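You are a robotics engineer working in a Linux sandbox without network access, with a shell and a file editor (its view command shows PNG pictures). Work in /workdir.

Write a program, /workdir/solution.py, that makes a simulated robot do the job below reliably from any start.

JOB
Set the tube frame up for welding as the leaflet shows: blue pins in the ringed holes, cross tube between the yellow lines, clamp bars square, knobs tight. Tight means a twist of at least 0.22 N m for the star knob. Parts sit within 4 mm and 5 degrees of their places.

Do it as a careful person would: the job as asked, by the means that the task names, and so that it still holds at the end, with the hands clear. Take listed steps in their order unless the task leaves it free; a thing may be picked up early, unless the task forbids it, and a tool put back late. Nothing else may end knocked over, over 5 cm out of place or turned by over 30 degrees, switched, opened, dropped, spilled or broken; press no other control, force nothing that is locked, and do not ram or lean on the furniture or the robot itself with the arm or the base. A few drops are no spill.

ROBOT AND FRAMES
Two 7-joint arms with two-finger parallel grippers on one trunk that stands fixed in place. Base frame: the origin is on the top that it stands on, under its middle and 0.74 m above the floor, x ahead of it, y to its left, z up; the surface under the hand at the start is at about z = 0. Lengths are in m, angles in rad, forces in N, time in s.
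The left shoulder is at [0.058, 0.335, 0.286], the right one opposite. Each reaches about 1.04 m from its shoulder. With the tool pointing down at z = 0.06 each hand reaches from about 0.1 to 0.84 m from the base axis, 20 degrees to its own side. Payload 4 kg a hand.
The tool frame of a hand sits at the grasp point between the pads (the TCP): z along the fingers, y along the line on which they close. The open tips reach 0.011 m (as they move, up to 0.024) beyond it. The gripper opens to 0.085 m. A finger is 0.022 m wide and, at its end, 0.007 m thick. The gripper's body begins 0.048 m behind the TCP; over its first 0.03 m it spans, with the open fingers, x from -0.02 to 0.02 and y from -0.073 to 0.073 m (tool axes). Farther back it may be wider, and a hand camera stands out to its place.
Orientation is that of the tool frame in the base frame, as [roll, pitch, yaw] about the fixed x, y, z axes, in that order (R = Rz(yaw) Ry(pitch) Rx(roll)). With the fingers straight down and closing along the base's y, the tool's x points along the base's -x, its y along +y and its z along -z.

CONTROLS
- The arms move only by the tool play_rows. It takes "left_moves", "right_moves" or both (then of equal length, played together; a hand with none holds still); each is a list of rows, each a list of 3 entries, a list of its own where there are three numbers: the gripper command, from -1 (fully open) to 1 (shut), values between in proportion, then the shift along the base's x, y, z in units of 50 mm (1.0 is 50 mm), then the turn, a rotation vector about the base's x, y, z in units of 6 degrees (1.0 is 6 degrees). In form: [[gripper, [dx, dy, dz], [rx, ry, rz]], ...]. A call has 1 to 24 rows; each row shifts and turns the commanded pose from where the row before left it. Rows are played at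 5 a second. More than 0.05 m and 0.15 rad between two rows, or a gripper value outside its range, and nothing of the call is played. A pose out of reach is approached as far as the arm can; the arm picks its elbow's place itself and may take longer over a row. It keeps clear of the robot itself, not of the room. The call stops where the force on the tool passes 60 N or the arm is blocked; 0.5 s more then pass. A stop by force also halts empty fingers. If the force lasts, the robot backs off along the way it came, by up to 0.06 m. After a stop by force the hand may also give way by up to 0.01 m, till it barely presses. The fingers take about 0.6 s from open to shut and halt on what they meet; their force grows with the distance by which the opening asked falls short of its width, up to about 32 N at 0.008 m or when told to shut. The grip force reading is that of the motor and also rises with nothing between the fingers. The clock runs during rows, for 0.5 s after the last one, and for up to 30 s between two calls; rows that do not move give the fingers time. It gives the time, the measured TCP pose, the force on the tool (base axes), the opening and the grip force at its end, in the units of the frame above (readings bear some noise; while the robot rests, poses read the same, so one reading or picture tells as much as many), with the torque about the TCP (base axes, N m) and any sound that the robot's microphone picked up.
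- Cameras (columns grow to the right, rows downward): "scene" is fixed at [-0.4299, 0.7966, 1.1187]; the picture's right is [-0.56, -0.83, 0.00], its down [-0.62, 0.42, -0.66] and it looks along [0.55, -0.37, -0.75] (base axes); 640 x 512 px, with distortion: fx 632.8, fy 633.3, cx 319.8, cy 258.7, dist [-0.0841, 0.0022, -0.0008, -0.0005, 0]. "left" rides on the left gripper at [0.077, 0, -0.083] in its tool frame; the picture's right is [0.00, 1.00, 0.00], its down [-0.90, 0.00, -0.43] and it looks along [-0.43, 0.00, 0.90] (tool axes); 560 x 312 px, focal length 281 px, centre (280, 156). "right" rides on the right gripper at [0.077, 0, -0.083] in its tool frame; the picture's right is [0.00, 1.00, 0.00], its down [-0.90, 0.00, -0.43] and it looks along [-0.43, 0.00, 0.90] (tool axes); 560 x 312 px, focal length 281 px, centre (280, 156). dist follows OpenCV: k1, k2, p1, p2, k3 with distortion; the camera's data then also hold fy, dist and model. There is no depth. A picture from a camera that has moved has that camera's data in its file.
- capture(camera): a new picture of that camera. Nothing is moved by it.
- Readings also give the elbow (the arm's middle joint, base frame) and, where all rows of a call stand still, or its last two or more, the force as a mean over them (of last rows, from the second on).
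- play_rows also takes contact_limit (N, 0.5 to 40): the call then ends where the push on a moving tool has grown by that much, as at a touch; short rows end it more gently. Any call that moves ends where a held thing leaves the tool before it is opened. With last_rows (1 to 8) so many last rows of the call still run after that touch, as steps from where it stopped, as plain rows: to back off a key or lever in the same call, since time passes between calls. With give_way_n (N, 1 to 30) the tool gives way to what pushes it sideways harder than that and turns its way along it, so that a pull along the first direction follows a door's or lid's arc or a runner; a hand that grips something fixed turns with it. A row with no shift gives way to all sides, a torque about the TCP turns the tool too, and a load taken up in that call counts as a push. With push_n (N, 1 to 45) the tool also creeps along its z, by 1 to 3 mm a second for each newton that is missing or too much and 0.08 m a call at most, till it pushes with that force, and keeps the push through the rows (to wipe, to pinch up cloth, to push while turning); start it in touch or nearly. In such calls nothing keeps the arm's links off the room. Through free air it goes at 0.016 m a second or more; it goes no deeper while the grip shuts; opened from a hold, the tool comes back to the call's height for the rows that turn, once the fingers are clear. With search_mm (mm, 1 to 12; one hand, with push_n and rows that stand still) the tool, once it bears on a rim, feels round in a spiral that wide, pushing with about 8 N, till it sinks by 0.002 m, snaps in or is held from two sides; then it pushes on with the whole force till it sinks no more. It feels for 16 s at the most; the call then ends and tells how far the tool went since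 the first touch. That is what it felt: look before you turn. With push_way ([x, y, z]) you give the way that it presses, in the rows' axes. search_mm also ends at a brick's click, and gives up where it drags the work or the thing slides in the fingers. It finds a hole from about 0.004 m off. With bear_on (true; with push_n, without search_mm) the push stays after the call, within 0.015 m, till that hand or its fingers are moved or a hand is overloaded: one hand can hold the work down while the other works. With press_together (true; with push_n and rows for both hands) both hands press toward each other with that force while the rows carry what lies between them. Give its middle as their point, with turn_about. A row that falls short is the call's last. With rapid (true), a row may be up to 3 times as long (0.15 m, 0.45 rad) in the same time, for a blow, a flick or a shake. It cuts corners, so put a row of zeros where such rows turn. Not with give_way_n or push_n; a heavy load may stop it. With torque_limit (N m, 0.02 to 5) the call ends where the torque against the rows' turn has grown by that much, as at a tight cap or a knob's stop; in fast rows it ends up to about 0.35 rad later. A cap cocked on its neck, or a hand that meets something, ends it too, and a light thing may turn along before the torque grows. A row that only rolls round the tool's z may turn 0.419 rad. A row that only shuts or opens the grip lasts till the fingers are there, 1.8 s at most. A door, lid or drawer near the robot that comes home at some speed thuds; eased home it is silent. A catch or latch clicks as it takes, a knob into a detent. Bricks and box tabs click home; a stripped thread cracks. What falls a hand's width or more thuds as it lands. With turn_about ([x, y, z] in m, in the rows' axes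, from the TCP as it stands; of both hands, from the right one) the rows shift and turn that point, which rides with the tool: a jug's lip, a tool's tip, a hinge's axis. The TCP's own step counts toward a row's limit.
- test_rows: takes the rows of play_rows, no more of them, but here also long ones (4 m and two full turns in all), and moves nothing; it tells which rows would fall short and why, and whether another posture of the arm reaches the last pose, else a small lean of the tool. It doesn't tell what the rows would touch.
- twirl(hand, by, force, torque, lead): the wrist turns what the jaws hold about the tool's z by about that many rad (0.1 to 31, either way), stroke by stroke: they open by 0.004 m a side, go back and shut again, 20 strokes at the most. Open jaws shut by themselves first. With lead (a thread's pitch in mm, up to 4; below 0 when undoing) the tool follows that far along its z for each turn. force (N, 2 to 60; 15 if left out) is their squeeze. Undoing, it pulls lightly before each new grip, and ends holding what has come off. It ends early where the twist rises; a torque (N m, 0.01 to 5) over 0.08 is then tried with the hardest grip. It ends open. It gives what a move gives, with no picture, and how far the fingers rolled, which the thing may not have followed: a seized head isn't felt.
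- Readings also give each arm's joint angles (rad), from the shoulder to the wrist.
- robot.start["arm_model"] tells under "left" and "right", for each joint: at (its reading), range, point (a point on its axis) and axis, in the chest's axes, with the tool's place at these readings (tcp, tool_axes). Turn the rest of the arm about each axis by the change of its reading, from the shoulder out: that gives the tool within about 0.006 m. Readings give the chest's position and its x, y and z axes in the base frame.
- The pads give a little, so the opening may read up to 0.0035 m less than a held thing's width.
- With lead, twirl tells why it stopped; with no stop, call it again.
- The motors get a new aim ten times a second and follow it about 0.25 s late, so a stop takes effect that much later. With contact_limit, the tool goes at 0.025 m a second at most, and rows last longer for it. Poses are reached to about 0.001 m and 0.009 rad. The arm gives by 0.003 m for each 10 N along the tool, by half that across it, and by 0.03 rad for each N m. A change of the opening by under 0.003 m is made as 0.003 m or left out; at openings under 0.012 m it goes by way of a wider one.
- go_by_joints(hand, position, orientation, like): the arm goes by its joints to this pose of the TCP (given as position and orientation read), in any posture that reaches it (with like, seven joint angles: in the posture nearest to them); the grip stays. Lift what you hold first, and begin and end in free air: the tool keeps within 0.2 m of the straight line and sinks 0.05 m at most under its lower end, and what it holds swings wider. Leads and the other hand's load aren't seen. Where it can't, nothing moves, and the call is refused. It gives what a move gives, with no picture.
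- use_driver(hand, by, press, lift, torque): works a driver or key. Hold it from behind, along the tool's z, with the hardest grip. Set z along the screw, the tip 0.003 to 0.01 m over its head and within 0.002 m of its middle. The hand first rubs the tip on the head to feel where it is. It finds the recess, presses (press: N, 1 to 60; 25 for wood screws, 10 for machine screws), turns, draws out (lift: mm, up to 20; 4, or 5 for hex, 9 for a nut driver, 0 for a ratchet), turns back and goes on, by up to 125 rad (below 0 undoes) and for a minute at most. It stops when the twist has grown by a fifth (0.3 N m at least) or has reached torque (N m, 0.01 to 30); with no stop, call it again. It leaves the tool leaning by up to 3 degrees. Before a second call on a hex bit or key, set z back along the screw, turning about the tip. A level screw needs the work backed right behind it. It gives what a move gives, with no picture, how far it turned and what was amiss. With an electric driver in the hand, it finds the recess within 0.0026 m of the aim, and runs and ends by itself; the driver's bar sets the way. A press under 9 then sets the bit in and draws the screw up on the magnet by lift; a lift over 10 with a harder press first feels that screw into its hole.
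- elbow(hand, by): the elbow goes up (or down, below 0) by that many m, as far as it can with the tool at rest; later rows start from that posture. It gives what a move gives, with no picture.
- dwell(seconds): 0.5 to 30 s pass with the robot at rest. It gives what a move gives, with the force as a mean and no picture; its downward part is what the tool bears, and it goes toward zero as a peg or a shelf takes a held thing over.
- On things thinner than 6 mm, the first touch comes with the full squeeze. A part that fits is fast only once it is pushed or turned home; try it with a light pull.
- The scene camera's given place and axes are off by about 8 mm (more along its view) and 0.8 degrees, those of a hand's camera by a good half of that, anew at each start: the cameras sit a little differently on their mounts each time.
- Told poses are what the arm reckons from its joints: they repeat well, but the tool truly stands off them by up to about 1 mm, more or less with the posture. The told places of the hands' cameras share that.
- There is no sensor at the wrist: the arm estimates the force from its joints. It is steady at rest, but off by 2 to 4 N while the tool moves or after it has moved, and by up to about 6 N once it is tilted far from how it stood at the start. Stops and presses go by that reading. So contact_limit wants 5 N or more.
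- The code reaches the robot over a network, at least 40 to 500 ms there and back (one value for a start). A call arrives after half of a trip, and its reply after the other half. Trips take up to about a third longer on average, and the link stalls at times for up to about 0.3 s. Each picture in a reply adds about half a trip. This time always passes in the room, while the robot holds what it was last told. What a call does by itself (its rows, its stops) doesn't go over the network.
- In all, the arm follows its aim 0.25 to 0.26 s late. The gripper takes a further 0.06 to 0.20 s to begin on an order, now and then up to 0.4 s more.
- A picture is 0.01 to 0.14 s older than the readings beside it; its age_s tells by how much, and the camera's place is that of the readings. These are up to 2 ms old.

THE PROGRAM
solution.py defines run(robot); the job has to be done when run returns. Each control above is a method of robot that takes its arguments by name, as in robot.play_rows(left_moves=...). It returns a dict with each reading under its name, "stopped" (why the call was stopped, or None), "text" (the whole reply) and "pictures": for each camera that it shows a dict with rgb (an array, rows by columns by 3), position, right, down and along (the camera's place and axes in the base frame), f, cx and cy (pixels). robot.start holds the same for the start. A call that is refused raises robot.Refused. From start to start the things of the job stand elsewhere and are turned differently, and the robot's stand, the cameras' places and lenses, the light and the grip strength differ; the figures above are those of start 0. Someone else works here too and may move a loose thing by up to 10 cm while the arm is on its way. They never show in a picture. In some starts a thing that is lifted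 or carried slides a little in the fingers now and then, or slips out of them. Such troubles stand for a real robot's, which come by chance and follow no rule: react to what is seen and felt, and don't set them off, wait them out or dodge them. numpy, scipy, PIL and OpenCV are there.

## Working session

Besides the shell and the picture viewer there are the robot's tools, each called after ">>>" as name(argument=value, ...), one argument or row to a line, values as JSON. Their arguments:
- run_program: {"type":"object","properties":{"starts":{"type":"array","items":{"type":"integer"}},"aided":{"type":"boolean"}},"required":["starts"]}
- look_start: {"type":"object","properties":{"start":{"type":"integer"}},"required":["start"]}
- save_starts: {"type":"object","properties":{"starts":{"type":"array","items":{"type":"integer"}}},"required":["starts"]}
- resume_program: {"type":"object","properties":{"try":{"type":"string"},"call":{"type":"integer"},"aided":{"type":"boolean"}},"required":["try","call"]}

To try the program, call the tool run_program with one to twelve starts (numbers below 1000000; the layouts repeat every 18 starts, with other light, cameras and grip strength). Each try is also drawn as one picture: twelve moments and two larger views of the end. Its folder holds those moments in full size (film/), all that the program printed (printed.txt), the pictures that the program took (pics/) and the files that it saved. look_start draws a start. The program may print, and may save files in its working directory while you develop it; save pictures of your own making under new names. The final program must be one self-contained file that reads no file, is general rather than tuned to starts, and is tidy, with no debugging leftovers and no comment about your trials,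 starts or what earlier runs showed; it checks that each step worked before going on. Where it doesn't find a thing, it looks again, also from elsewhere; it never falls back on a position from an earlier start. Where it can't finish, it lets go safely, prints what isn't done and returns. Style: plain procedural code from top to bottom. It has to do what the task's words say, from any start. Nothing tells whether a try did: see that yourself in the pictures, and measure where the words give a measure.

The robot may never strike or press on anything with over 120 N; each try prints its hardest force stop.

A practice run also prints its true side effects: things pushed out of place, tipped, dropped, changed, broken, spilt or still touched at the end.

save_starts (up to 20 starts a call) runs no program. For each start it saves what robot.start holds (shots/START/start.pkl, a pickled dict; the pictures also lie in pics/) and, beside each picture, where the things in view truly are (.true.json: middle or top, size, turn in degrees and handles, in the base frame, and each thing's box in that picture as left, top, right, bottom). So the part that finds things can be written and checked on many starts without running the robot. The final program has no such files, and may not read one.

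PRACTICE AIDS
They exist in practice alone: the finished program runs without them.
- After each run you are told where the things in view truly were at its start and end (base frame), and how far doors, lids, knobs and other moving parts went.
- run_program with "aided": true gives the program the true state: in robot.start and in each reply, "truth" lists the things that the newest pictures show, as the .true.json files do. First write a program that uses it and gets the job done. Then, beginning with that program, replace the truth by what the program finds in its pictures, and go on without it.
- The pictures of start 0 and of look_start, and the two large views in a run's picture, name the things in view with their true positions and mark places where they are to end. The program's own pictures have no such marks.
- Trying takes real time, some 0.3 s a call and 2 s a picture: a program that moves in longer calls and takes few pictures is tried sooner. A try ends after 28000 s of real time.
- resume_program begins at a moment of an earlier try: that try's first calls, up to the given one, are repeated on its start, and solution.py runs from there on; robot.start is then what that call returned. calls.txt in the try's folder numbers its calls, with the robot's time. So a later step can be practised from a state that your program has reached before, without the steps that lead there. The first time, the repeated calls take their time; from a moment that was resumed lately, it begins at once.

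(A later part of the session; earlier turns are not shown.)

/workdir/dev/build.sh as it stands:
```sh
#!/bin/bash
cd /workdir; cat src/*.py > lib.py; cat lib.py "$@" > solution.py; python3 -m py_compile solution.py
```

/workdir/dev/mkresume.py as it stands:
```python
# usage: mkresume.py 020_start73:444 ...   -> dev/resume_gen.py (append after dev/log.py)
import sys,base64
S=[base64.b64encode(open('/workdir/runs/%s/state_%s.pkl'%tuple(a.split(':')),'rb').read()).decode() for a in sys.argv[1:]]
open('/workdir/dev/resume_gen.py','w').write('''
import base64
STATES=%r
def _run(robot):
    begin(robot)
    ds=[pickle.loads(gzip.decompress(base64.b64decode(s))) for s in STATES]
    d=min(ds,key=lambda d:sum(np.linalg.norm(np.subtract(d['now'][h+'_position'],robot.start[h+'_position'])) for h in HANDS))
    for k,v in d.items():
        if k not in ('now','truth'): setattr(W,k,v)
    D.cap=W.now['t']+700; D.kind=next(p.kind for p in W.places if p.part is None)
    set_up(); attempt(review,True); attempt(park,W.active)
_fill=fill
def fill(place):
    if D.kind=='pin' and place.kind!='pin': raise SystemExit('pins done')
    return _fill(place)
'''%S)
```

```bash
cd /workdir && ls runs/025_start81 | grep state | sort -t_ -k2 -n | tr '\n' ' '; echo; ls runs/025_start82 | grep state | sort -t_ -k2 -n| tr '\n' ' '; echo; ls runs | tail -5; cat dev/log.py | head -80
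```

```text
state_80.pkl state_98.pkl state_116.pkl state_122.pkl state_144.pkl state_155.pkl state_185.pkl state_215.pkl state_229.pkl state_236.pkl state_260.pkl state_280.pkl state_511.pkl state_517.pkl state_543.pkl state_574.pkl state_813.pkl state_1039.pkl state_1287.pkl state_1544.pkl state_1775.pkl 
state_86.pkl state_109.pkl state_140.pkl state_162.pkl state_184.pkl state_209.pkl state_236.pkl state_267.pkl state_297.pkl state_315.pkl state_352.pkl state_380.pkl state_387.pkl state_411.pkl state_424.pkl state_433.pkl state_451.pkl state_457.pkl state_466.pkl state_473.pkl state_495.pkl state_501.pkl state_523.pkl state_540.pkl state_565.pkl state_583.pkl state_633.pkl state_657.pkl state_677.pkl state_702.pkl state_708.pkl state_714.pkl state_720.pkl state_868.pkl state_1117.pkl state_1133.pkl state_1139.pkl state_1156.pkl state_1167.pkl state_1185.pkl state_1193.pkl state_1210.pkl state_1216.pkl state_1234.pkl state_1244.pkl state_1263.pkl state_1271.pkl 
025_start81
025_start82
025_start83
026_start82
027_start76


# ---- dev logging (not part of the final program)
import pickle, time, traceback, sys
np.set_printoptions(precision=4,suppress=True,linewidth=170)
KIND={'stop pin':'pin','long mitred tube':'long tube','short mitred tube':'short tube','cross tube':'cross tube','clamp bar':'clamp bar','star knob':'knob'}
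D=SimpleNamespace(rev=False,cap=2200,n=0,truth=[],pics=0,depth=0,views=[])
def P(p): 
    if p is None: return 'None'
    return '%s at %s yaw %.1f up %.3f q%.2f s%.2f%s'%(p.kind,np.round(p.at,4),np.degrees(bearing(p.axes[:,0])),p.axes[2,2],p.quality,p.shown,' sure' if p.sure else '')+T(p)
def T(p):
    c=[t for t in D.truth if KIND.get(t['name'])==p.kind]
    if not c: return ''
    t=min(c,key=lambda t:np.linalg.norm(np.array(t['centre'])-p.at))
    mid=p.at-(0.008*p.axes[:,2] if p.kind=='pin' else 0)
    return ' | err %s mm tilt %s yaw %s'%(np.round((mid-t['centre'])*1000,1),t['tilt'],t['yaw'])
def L(*a): print('[%d %.0fs p%d]'%(D.n,W.now['t'],D.pics),*a)
JF=open('joints.txt','w')
class Spy:
    def __init__(s,r): s.r=r; s.start=r.start; s.Refused=r.Refused
    def __getattr__(s,name):
        f=getattr(s.r,name)
        def g(**k):
            D.n+=1
            if hasattr(W,'now') and W.now['t']>D.cap: raise SystemExit('cap')
            try: out=f(**k)
            except s.r.Refused as e: L('REFUSED',name,str(e)[:300]); raise
            if name=='capture': D.pics+=1
            if 'left_joint angles' in out: JF.write('%d %s %.0f L %s %s R %s %s\n'%(D.n,name,out['t'],out['left_joint angles'],out['left_position'],out['right_joint angles'],out['right_position'])); JF.flush()
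            if out.get('truth'): D.truth=out['truth']
            if out.get('stopped') and 'changed by as much' not in out['stopped']: L('   stop',name,out['stopped'][:150])
            snd=[l for l in out['text'].split('\n') if not l.startswith(('left_','right_','chest','t:','left j','right j')) and l.strip()]
            if name=='test_rows':
                if 'fall short' in out['text']: L('   test_rows',out['text'][:300].replace('\n',' '))
            elif name!='capture' and (name=='twirl' or (name!='elbow' and any(w in ' '.join(snd) for w in ('sound','thud','short','click','crack','felt','heard','touch')))): L('   text',name,' '.join(snd)[:400])
            return out
        return g
def wrapf(name,before=None,after=None):
    f=globals()[name]
    def g(*a,**k):
        if before: before(*a,**k)
        t0=time.process_time(); out=f(*a,**k); D.dt=time.process_time()-t0
        if after: after(out,*a,**k)
        return out
    globals()[name]=g
wrapf('calibrate',after=lambda o,h:L('calibrated',h,W.plate,W.mount[h]))
wrapf('survey',after=lambda o,h:h=='left' and [L('survey leaflet',W.leaflet)]+[L('  ',P(p)) for p in W.parts])
wrapf('choose_move',after=lambda m,ps,pl,*a:L('NOWAY') if m is None else L('MOVE',pl.kind,pl.uv,m.hand,'cost %.2f'%m.cost,'pick',m.pick,'put',m.put,'play',m.play,'direct' if m.place else 'DETOUR','cpu %.1f'%D.dt))
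wrapf('look_again',after=lambda o,h,p:L('  again',P(p)))
wrapf('review',before=lambda *a:(L('review'),setattr(D,'rev',True)),after=lambda *a:setattr(D,'rev',False))
wrapf('odd_spot',after=lambda o,v:L('odd',o,len(v)))
wrapf('fish_out',before=lambda *s:L('fish',*s))
wrapf('unwind',before=lambda h:swivel(h)>.8 and L('unwind',h))
wrapf('adjust',before=lambda m:L('  adjust'))
wrapf('slide_to',after=lambda o,h,g:L('  slid',np.round(difference(pose_now(h),g)*1000,1),W.now[h+'_force']))
wrapf('go_plainly',after=lambda o,h,g:L('  plainly',h,W.now[h+'_joint angles']))
wrapf('take_hold',after=lambda o,m:L('  picked gap',opening(m.hand),'held',W.held[m.hand].at))
def _mb(h): D.h0=W.held[h]
wrapf('measure_in_hand',before=_mb,after=lambda o,h:L('  in hand',np.round((W.held[h].at-D.h0.at)*1000,1),'turn',np.round(np.degrees(Rotation.from_matrix(W.held[h].axes@D.h0.axes.T).as_rotvec()),1),'' if W.held[h] is not D.h0 else 'NOT SEEN',P(held_in_room(h))))
wrapf('lower',after=lambda o,h,g,*a:L('  lowered',np.round(difference(pose_now(h),g)*1000,1),W.now[h+'_force']))
wrapf('screw_on',after=lambda o,h:L('  screwed',pose_now(h)))
wrapf('check_place',after=lambda o,pl,p,*a:(not D.rev or not pl.part or p.quality<.8) and L('  check','OK' if pl.part else 'BAD',np.round(misplacement(p,target_of(pl,W.active))*1000,1),P(p)))
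wrapf('examine',before=lambda p:L('examine',P(p)),after=lambda o,p:[L('   ->',P(q)) for q in loose(p.kind)])
wrapf('search',before=lambda k:L('search',k))
wrapf('recover',before=lambda h:L('recover',h,pose_now(h),opening(h)))
import copy,gzip
def dump(*a):
    parts=W.parts+[p for p in W.held.values() if p]+W.ruled_out
    keep=[(p,p.views) for p in parts]+[(pl.part,pl.part.views) for pl in W.places if pl.part]+([(W.came_from[0],W.came_from[0].views)] if W.came_from else [])
    for p,v in keep: p.views=[None]*len(v)
    d={k:v for k,v in vars(W).items() if k not in ('robot','grips')}; d['now']={k:v for k,v in W.now.items() if k!='pictures'}; d['truth']=D.truth
    pickle.dump(d,gzip.open('state_%d.pkl'%D.n,'wb',1))
    for p,v in keep[::-1]: p.views=v
wrapf('fill',before=dump)
_run=run
def run(robot):
    try: _run(Spy(robot))
    except BaseException: traceback.print_exc(file=sys.stdout)
    L('END cpu %.0f'%time.process_time())
    print(' '*3000)
```

```bash
cd /workdir && grep -n "" runs/025_start81/printed.txt | cut -c1-170 | sed -n '55,95p'; echo; grep "^\[6[0-9][0-9] " runs/025_start82/printed.txt | cut -c1-170 | head -20; python dev/mkresume.py 025_start81:280 025_start82:633 && dev/build.sh dev/log.py dev/resume_gen.py
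```

```text
55:[207 319s p37]   picked gap 0.0244 held [0.0004 0.     0.0184]
56:[211 325s p37] DROP pin at [ 0.4245 -0.1876  0.106 ] yaw -33.2 up 1.000 q0.00 s0.00 | err [-0.5  0.4  0. ] mm tilt 0 yaw -88.0
57:Trouble: the pin slipped out of the right hand.
58:[213 327s p37] recover right [ 0.4326 -0.1319  0.1255 -0.4366 -0.197   0.0016] 0.0
59:[215 330s p37] search pin
60:[221 337s p39] examine pin at [ 0.4836 -0.2078  0.0236] yaw 72.1 up 0.976 q0.85 s1.00 | err [-9.9  6.6  2.8] mm tilt 90 yaw -119.0
61:[229 348s p41]    -> pin at [ 0.4207 -0.1541  0.033 ] yaw -0.0 up 1.000 q1.00 s1.00 sure | err [-0.3  0.9  0. ] mm tilt 0 yaw -100.0
62:[229 348s p41]    -> pin at [ 0.3415 -0.2578  0.033 ] yaw -0.0 up 1.000 q1.00 s1.00 sure | err [-0.5  0.2  0. ] mm tilt 0 yaw -100.0
63:[229 348s p41]    -> pin at [ 0.3515 -0.2005  0.033 ] yaw -0.0 up 1.000 q1.00 s1.00 sure | err [-0.5  0.5  0. ] mm tilt 0 yaw -100.0
64:[229 348s p41]    -> pin at [ 0.4855 -0.2117  0.0125] yaw -28.7 up -0.000 q1.00 s1.00 sure | err [-0.5  0.4 -0.5] mm tilt 90 yaw -119.0
65:[229 348s p41] review
66:[236 358s p43] MOVE pin [-0.1 -0.1] right cost 0.09 pick [ 0.422  -0.151   0.0514 -1.9636  0.2     0.    ] put [ 0.2626  0.2187  0.0654 -1.2624  0.2    -0.    ] play 0
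67:[242 367s p44]   again pin at [ 0.4209 -0.1547  0.033 ] yaw -0.1 up 1.000 q1.00 s1.00 sure | err [-0.1  0.3  0. ] mm tilt 0 yaw -100.0
68:[247 374s p44]   picked gap 0.0244 held [0.0001 0.     0.0188]
69:[251 381s p45]   in hand [0. 0. 0.] turn [0. 0. 0.] NOT SEEN pin at [0.2635 0.215  0.1172] yaw -72.2 up 1.000 q0.00 s0.00 | err [-0.5 -0.1  2.2] mm tilt 0 yaw -61.0
70:[256 389s p45]    text play_rows the right tool went since the first touch: [0.0006, -0.0019, 0.0003]
71:[257 408s p45]   lowered [  1.4  -1.4   3.4  13.1 -27.   -4.6] [-11.8, 7.3, 14.5]
72:[260 411s p46]   check OK [0.7 0.7 0.  0. ] pin at [0.2643 0.2148 0.047 ] yaw -91.8 up 1.000 q1.00 s1.00 sure | err [-0.7 -0.2 -0. ] mm tilt 0 yaw -60.0
73:[260 411s p46] MOVE pin [0.1 0.1] right cost 0.09 pick [ 0.3548 -0.2005  0.0514  3.1415  0.2    -0.    ] put [ 0.4493  0.0004  0.0654 -2.8332  0.2     0.    ] play 0.0
74:[267 422s p47]   again pin at [ 0.3512 -0.2017  0.033 ] yaw 0.9 up 1.000 q1.00 s1.00 sure | err [-0.8  0.3 -0. ] mm tilt 0 yaw -100.0
75:[273 430s p47]   picked gap 0.0244 held [0.0002 0.     0.0184]
76:[276 434s p47] DROP pin at [ 0.4322 -0.0551  0.1137] yaw -166.2 up 1.000 q0.00 s0.00 | err [-0.8 -0.2 -0.3] mm tilt 0 yaw -86.0
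77:Trouble: the pin slipped out of the right hand.
78:[278 438s p47] recover right [ 0.4493  0.0009  0.1351 -2.8386  0.203  -0.0004] 0.0
79:[280 440s p47] search pin
80:[318 494s p58]   plainly right [-0.731, -0.047, 0.108, 2.119, -0.19, 1.159, 2.1]
81:[337 521s p64] examine pin at [ 0.7526 -0.508   0.049 ] yaw 180.0 up -1.000 q0.75 s1.00 | err [ 260.6 -289.    44. ] mm tilt 90 yaw -118.0
82:[345 534s p66]    -> pin at [ 0.3415 -0.2578  0.033 ] yaw -0.0 up 1.000 q1.00 s1.00 sure | err [-0.5  1.2  0. ] mm tilt 0 yaw -100.0
83:[345 534s p66]    -> pin at [ 0.4855 -0.2117  0.0125] yaw -28.7 up -0.000 q1.00 s1.00 sure | err [ 0.5  3.4 -0.5] mm tilt 90 yaw -118.0
84:[345 534s p66] examine pin at [ 0.7234 -0.3389  0.0483] yaw -101.4 up -0.117 q0.73 s1.00 | err [ 229.9 -127.7   36.2] mm tilt 90 yaw -118.0
85:[353 548s p68]    -> pin at [ 0.3415 -0.2578  0.033 ] yaw -0.0 up 1.000 q1.00 s1.00 sure | err [-0.5  1.2  0. ] mm tilt 0 yaw -100.0
86:[353 548s p68]    -> pin at [ 0.4855 -0.2117  0.0125] yaw -28.7 up -0.000 q1.00 s1.00 sure | err [ 0.5  3.4 -0.5] mm tilt 90 yaw -118.0
87:[386 612s p74]   plainly right [-1.407, -0.143, 0.047, 2.079, 0.0, 1.304, -0.112]
88:[459 733s p91]   plainly left [-2.1, 0.054, -0.028, 1.901, -0.124, 1.349, 2.506]
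89:[484 776s p96]   plainly left [-1.021, 0.15, 0.049, 1.794, 0.108, 1.028, -0.552]
90:[511 828s p102] review
91:[517 836s p104] MOVE pin [0.1 0.1] left cost 0.00 pick [ 0.3415 -0.2578  0.0497 -0.0001  0.      0.    ] put [ 0.4476  0.0014  0.0637  0.314  -0.      0.    ] play 0.0
92:[524 851s p105]   again pin at [ 0.343  -0.2578  0.033 ] yaw -2.3 up 1.000 q1.00 s1.00 sure | err [ 1.   1.2 -0. ] mm tilt 0 yaw -100.0
93:[532 862s p105]   picked gap 0.0244 held [-0.0006  0.      0.017 ]
94:[536 867s p106]   in hand [0.8 0.1 4.4] turn [-0.  -2.2 -0. ]  pin at [0.4476 0.0021 0.113 ] yaw 18.3 up 0.999 q0.00 s0.00 | err [ 0.9  1.2 -0. ] mm tilt 0 yaw -82.0
95:[540 874s p106]   lowered [ 0.2 -0.4 -0.4 -5.1  2.1  3.7] [-1.1, 2.6, 6.2]

[617 1054s p99] examine knob at [ 0.6025 -0.2507  0.0142] yaw 7.5 up 0.976 q0.71 s0.79 | err [ 3.5  2.3 -0.8] mm tilt 54 yaw 95.0
[633 1086s p102]    -> knob at [ 0.5991 -0.2521  0.0164] yaw 93.0 up 0.602 q0.92 s0.87 sure | err [0.1 0.9 1.4] mm tilt 54 yaw 95.0
[633 1086s p102] NOWAY
[633 1086s p102] fish knob [ 0.6021 -0.2495  0.0164] 0.008
[633 1086s p102] MOVE knob [0.075 0.   ] right cost 1.87 pick [ 0.581  -0.258   0.0439  1.0367  0.4    -0.    ] put [ 0.216   0.1943  0.0315 -2.7489  0.4     0.    ] play
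[657 1150s p102] search knob
[671 1172s p106] examine knob at [0.1807 0.1783 0.0196] yaw -159.8 up 0.000 q1.00 s1.00 | err [ 1.7  0.3 -0.4] mm tilt 90 yaw -160.0
[677 1192s p108]    -> knob at [0.1805 0.1783 0.0196] yaw -159.9 up 0.000 q0.99 s1.00 sure | err [ 1.5  0.3 -0.4] mm tilt 90 yaw -160.0
[677 1192s p108] review
[689 1206s p112]   check BAD [1.2 0.8 0.  0. ] pin at [ 0.2582 -0.0481  0.047 ] yaw -103.9 up 1.000 q0.00 s0.85 | err [-0.8 -1.1 -0. ] mm tilt 0 yaw -120.0
[696 1215s p114]   check BAD [1.2 0.3 0.  0. ] pin at [ 0.3456 -0.1195  0.047 ] yaw -101.2 up 1.000 q0.00 s0.78 | err [-0.4 -1.5 -0. ] mm tilt 0 yaw -75.0
[696 1215s p114]   check OK [ 0.   0.7  0.  14.9] cross tube at [0.3794 0.0285 0.046 ] yaw -12.1 up 1.000 q0.64 s0.68 sure | err [-0.6 -0.5  0. ] mm tilt 0 yaw 167.0
```

>>> resume_program(
  try="025_start81",
  call=280,
  aided=true,
)

```text
start 81: the program ran to its end; ended at 746 s after 194 calls; force stops 0; side effects: none; picture: runs/028_start81/film.png
truly, at the start (base frame, m): stop pin middle [0.362, -0.144, 0.025], turned -100.0 degrees; stop pin middle [0.352, -0.201, 0.025], turned -100.0 degrees; stop pin middle [0.342, -0.258, 0.025], turned -100.0 degrees; stop pin middle [0.421, -0.155, 0.025], turned -100.0 degrees; stop pin middle [0.411, -0.212, 0.025], turned -100.0 degrees; stop pin middle [0.401, -0.269, 0.025], turned -100.0 degrees; long mitred tube middle [0.458, 0.52, 0.01], turned -5.0 degrees; short mitred tube middle [0.429, 0.396, 0.01], turned -85.0 degrees; clamp bar middle [0.197, -0.216, 0.005], turned -100.0 degrees; long mitred tube middle [0.294, 0.62, 0.01], turned -22.0 degrees; short mitred tube middle [0.497, 0.379, 0.01], turned -95.0 degrees; clamp bar middle [0.215, -0.358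, 0.005], turned -127.0 degrees; cross tube middle [0.627, 0.373, 0.01], turned -67.0 degrees; star knob middle [0.486, -0.152, 0.012], turned -177.0 degrees; star knob middle [0.54, -0.327, 0.012], turned -157.0 degrees; leaflet middle [0.667, 0.071, 0.133], turned -94.0 degrees
truly, at the end (base frame, m): stop pin middle [0.368, 0.258, 0.039], turned -60.0 degrees; stop pin middle [0.343, -0.042, 0.039], turned 6.0 degrees; stop pin middle [0.447, 0.0, 0.039], turned -82.0 degrees; stop pin middle [0.265, 0.215, 0.039], turned -60.0 degrees; stop pin middle [0.464, 0.199, 0.039], turned -60.0 degrees; stop pin middle [0.248, 0.017, 0.039], turned -19.0 degrees; long mitred tube middle [0.458, 0.52, 0.01], turned -5.0 degrees; short mitred tube middle [0.429, 0.396, 0.01], turned -85.0 degrees; clamp bar middle [0.197, -0.216, 0.005], turned -100.0 degrees; long mitred tube middle [0.294, 0.62, 0.01], turned -22.0 degrees; short mitred tube middle [0.497, 0.379, 0.01], turned -95.0 degrees; clamp bar middle [0.215, -0.358, 0.005], turned -127.0 degrees; cross tube middle [0.627, 0.373, 0.01], turned -67.0 degrees; star knob middle [0.491, -0.178, 0.012], turned -124.0 degrees; star knob middle [0.54, -0.327, 0.012], turned -157.0 degrees; beech pin block middle [0.381, -0.207, 0.011], turned -100.0 degrees
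```

>>> resume_program(
  try="025_start82",
  call=633,
  aided=true,
)

```text
start 82: the program ran to its end; ended at 1811 s after 296 calls; force stops 0; side effects: none; picture: runs/029_start82/film.png
truly, at the start (base frame, m): stop pin middle [0.351, -0.19, 0.025], turned -108.0 degrees; stop pin middle [0.333, -0.245, 0.025], turned -108.0 degrees; stop pin middle [0.315, -0.301, 0.025], turned -108.0 degrees; stop pin middle [0.408, -0.209, 0.025], turned -108.0 degrees; stop pin middle [0.39, -0.264, 0.025], turned -108.0 degrees; stop pin middle [0.372, -0.319, 0.025], turned -108.0 degrees; long mitred tube middle [0.47, 0.44, 0.01], turned -11.0 degrees; short mitred tube middle [0.391, 0.312, 0.01], turned -81.0 degrees; clamp bar middle [0.329, -0.407, 0.005], turned -89.0 degrees; long mitred tube middle [0.507, 0.511, 0.01], turned -6.0 degrees; short mitred tube middle [0.505, 0.304, 0.01], turned -102.0 degrees; clamp bar middle [0.33, -0.479, 0.005], turned -104.0 degrees; cross tube middle [0.634, 0.281, 0.01], turned -79.0 degrees; star knob middle [0.524, -0.297, 0.012], turned -93.0 degrees; star knob middle [0.49, -0.385, 0.012], turned -107.0 degrees; leaflet middle [0.656, -0.029, 0.133], turned -101.0 degrees
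truly, at the end (base frame, m): stop pin middle [0.412, 0.175, 0.039], turned -74.0 degrees; stop pin middle [0.303, 0.148, 0.039], turned -52.0 degrees; stop pin middle [0.259, -0.047, 0.039], turned -120.0 degrees; stop pin middle [0.499, 0.104, 0.039], turned -75.0 degrees; stop pin middle [0.455, -0.091, 0.039], turned -97.0 degrees; stop pin middle [0.346, -0.118, 0.039], turned -75.0 degrees; long mitred tube middle [0.303, 0.046, 0.046], turned -103.0 degrees; short mitred tube middle [0.408, 0.153, 0.046], turned 168.0 degrees; clamp bar middle [0.363, -0.045, 0.061], turned -103.0 degrees; long mitred tube middle [0.455, 0.012, 0.046], turned 77.0 degrees; short mitred tube middle [0.352, -0.096, 0.046], turned -12.0 degrees; clamp bar middle [0.396, 0.102, 0.061], turned -103.0 degrees; cross tube middle [0.38, 0.029, 0.046], turned 167.0 degrees; star knob middle [0.394, 0.102, 0.078], turned 155.0 degrees; star knob middle [0.62, -0.232, 0.016], turned 25.0 degrees; oilstone case middle [0.218, -0.673, 0.023], turned -107.0 degrees
```

```bash
cd /workdir && cut -c1-200 runs/029_start82/printed.txt | head -50
```

```text
[0 1086s p0] review
[9 1099s p2] NOWAY
[9 1099s p2] fish knob [ 0.6021 -0.2495  0.0164] 0.008
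[9 1099s p2] MOVE knob [0.075 0.   ] right cost 1.87 pick [ 0.581  -0.258   0.0439  1.0367  0.4    -0.    ] put [ 0.216   0.1943  0.0315 -2.7489  0.4     0.    ] play 0.008 DETOUR cpu 9.8
Trouble: the knob slipped out of the right hand.
[25 1142s p2] recover right [ 0.5666 -0.2721  0.0456  1.0356  0.403  -0.0004] 0.0
[27 1145s p2] search knob
[63 1201s p12] examine knob at [ 0.6192 -0.2331  0.0164] yaw -24.3 up 0.602 q0.92 s0.74 | err [-0.8 -1.1  0.4] mm tilt 53 yaw 25.0
[67 1235s p12] examine knob at [ 0.5591 -0.1091  0.0098] yaw 131.4 up -0.885 q0.72 s0.51 | err [-60.9 122.9  -6.2] mm tilt 53 yaw 25.0
[69 1266s p12] examine knob at [ 0.8276 -0.0331  0.0445] yaw -81.9 up -0.000 q0.73 s0.62 | err [207.6 198.9  28.5] mm tilt 53 yaw 25.0
[118 1414s p22]   plainly right [-1.304, -0.037, 0.04, 1.976, 0.0, 1.199, -0.058]
[140 1453s p25]   plainly right [-0.501, 0.166, 0.209, 1.778, 0.176, 1.218, -1.703]
[198 1580s p37]   plainly left [0.438, 0.209, -0.148, 1.717, -0.157, 1.117, 1.098]
[277 1713s p53] examine knob at [ 0.7116 -0.412   0.0403] yaw -12.2 up 0.606 q0.74 s0.57 | err [  91.6 -180.    24.3] mm tilt 53 yaw 25.0
[292 1770s p55]    -> knob at [ 0.7947 -0.1784  0.0225] yaw 81.7 up 0.000 q0.69 s0.70 | err [174.7  53.6   6.5] mm tilt 53 yaw 25.0
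[292 1770s p55] examine knob at [ 0.7947 -0.1784  0.0225] yaw 81.7 up 0.000 q0.69 s0.70 | err [174.7  53.6   6.5] mm tilt 53 yaw 25.0
Trouble: no knob was found.
[295 1780s p55] recover left [ 0.26    0.7213  0.3494 -1.8206 -0.     -0.0056] 0.0324
[296 1811s p55] search knob
[296 1811s p55] review
Traceback (most recent call last):
  File "solution.py", line 2143, in run
    try: _run(Spy(robot))
         ~~~~^^^^^^^^^^^^
  File "solution.py", line 2157, in _run
    set_up(); attempt(review,True); attempt(park,W.active)
    ~~~~~~^^
  File "solution.py", line 2052, in set_up
    if not attempt(fill, place):
           ~~~~~~~^^^^^^^^^^^^^
  File "solution.py", line 2020, in attempt
    step(*arguments)
    ~~~~^^^^^^^^^^^^
  File "solution.py", line 2161, in fill
    return _fill(place)
  File "solution.py", line 2108, in g
    t0=time.process_time(); out=f(*a,**k); D.dt=time.process_time()-t0
                                ~^^^^^^^^
  File "solution.py", line 1983, in fill
    search(kind)
    ~~~~~~^^^^^^
  File "solution.py", line 2108, in g
    t0=time.process_time(); out=f(*a,**k); D.dt=time.process_time()-t0
                                ~^^^^^^^^
  File "solution.py", line 1863, in search
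    search_jig()
    ~~~~~~~~~~^^
  File "solution.py", line 1846, in search_jig
    spot = odd_spot(review())
                    ~~~~~~^^
```

View /workdir/runs/029_start82/film.png

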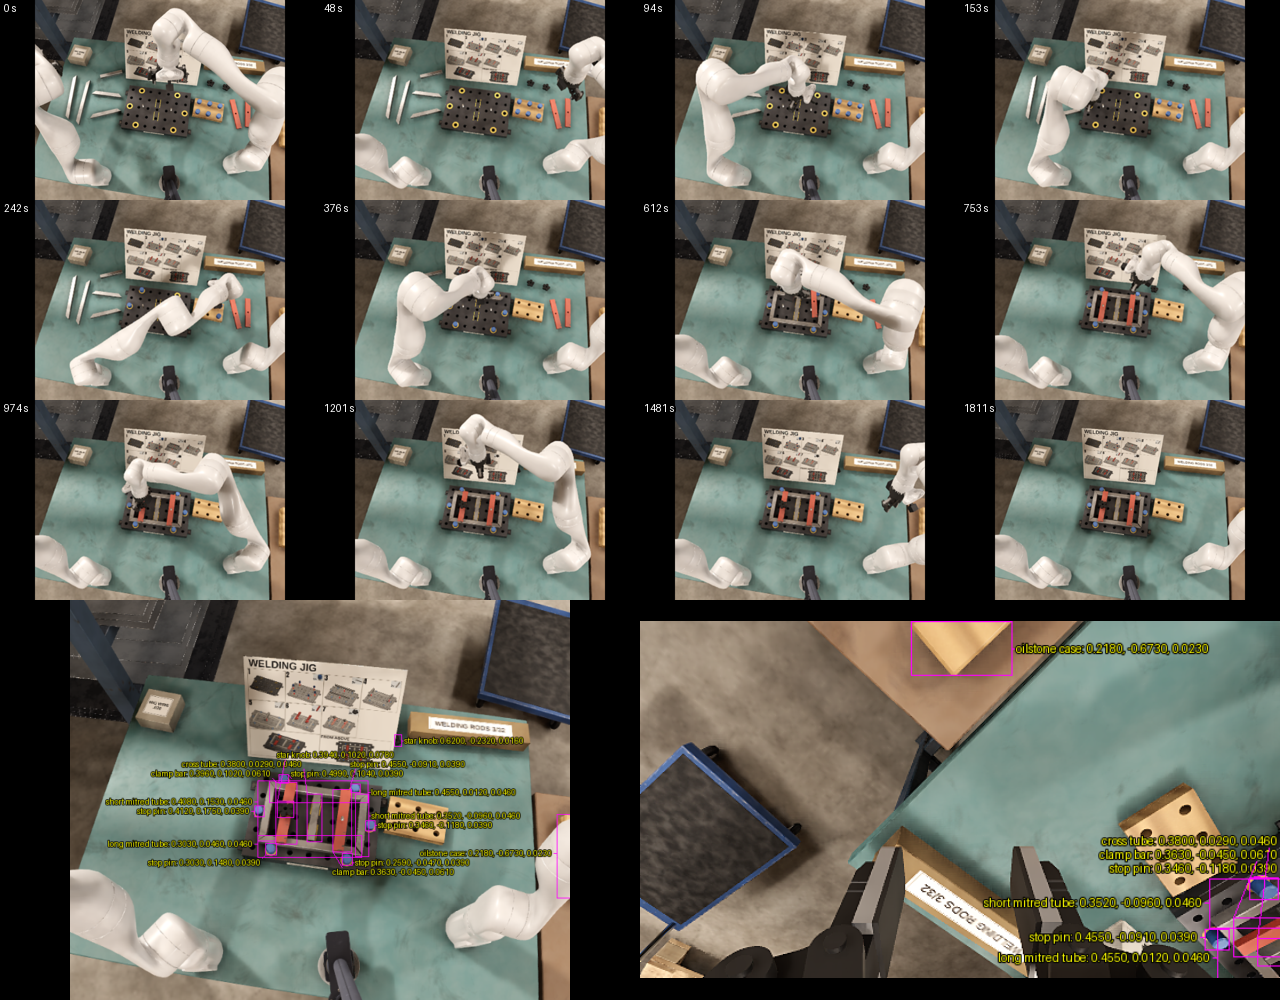

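```bash
cd /workdir && dev/build.sh && cmp lib.py solution.py && wc -l solution.py
```

```text
2066 solution.py
```

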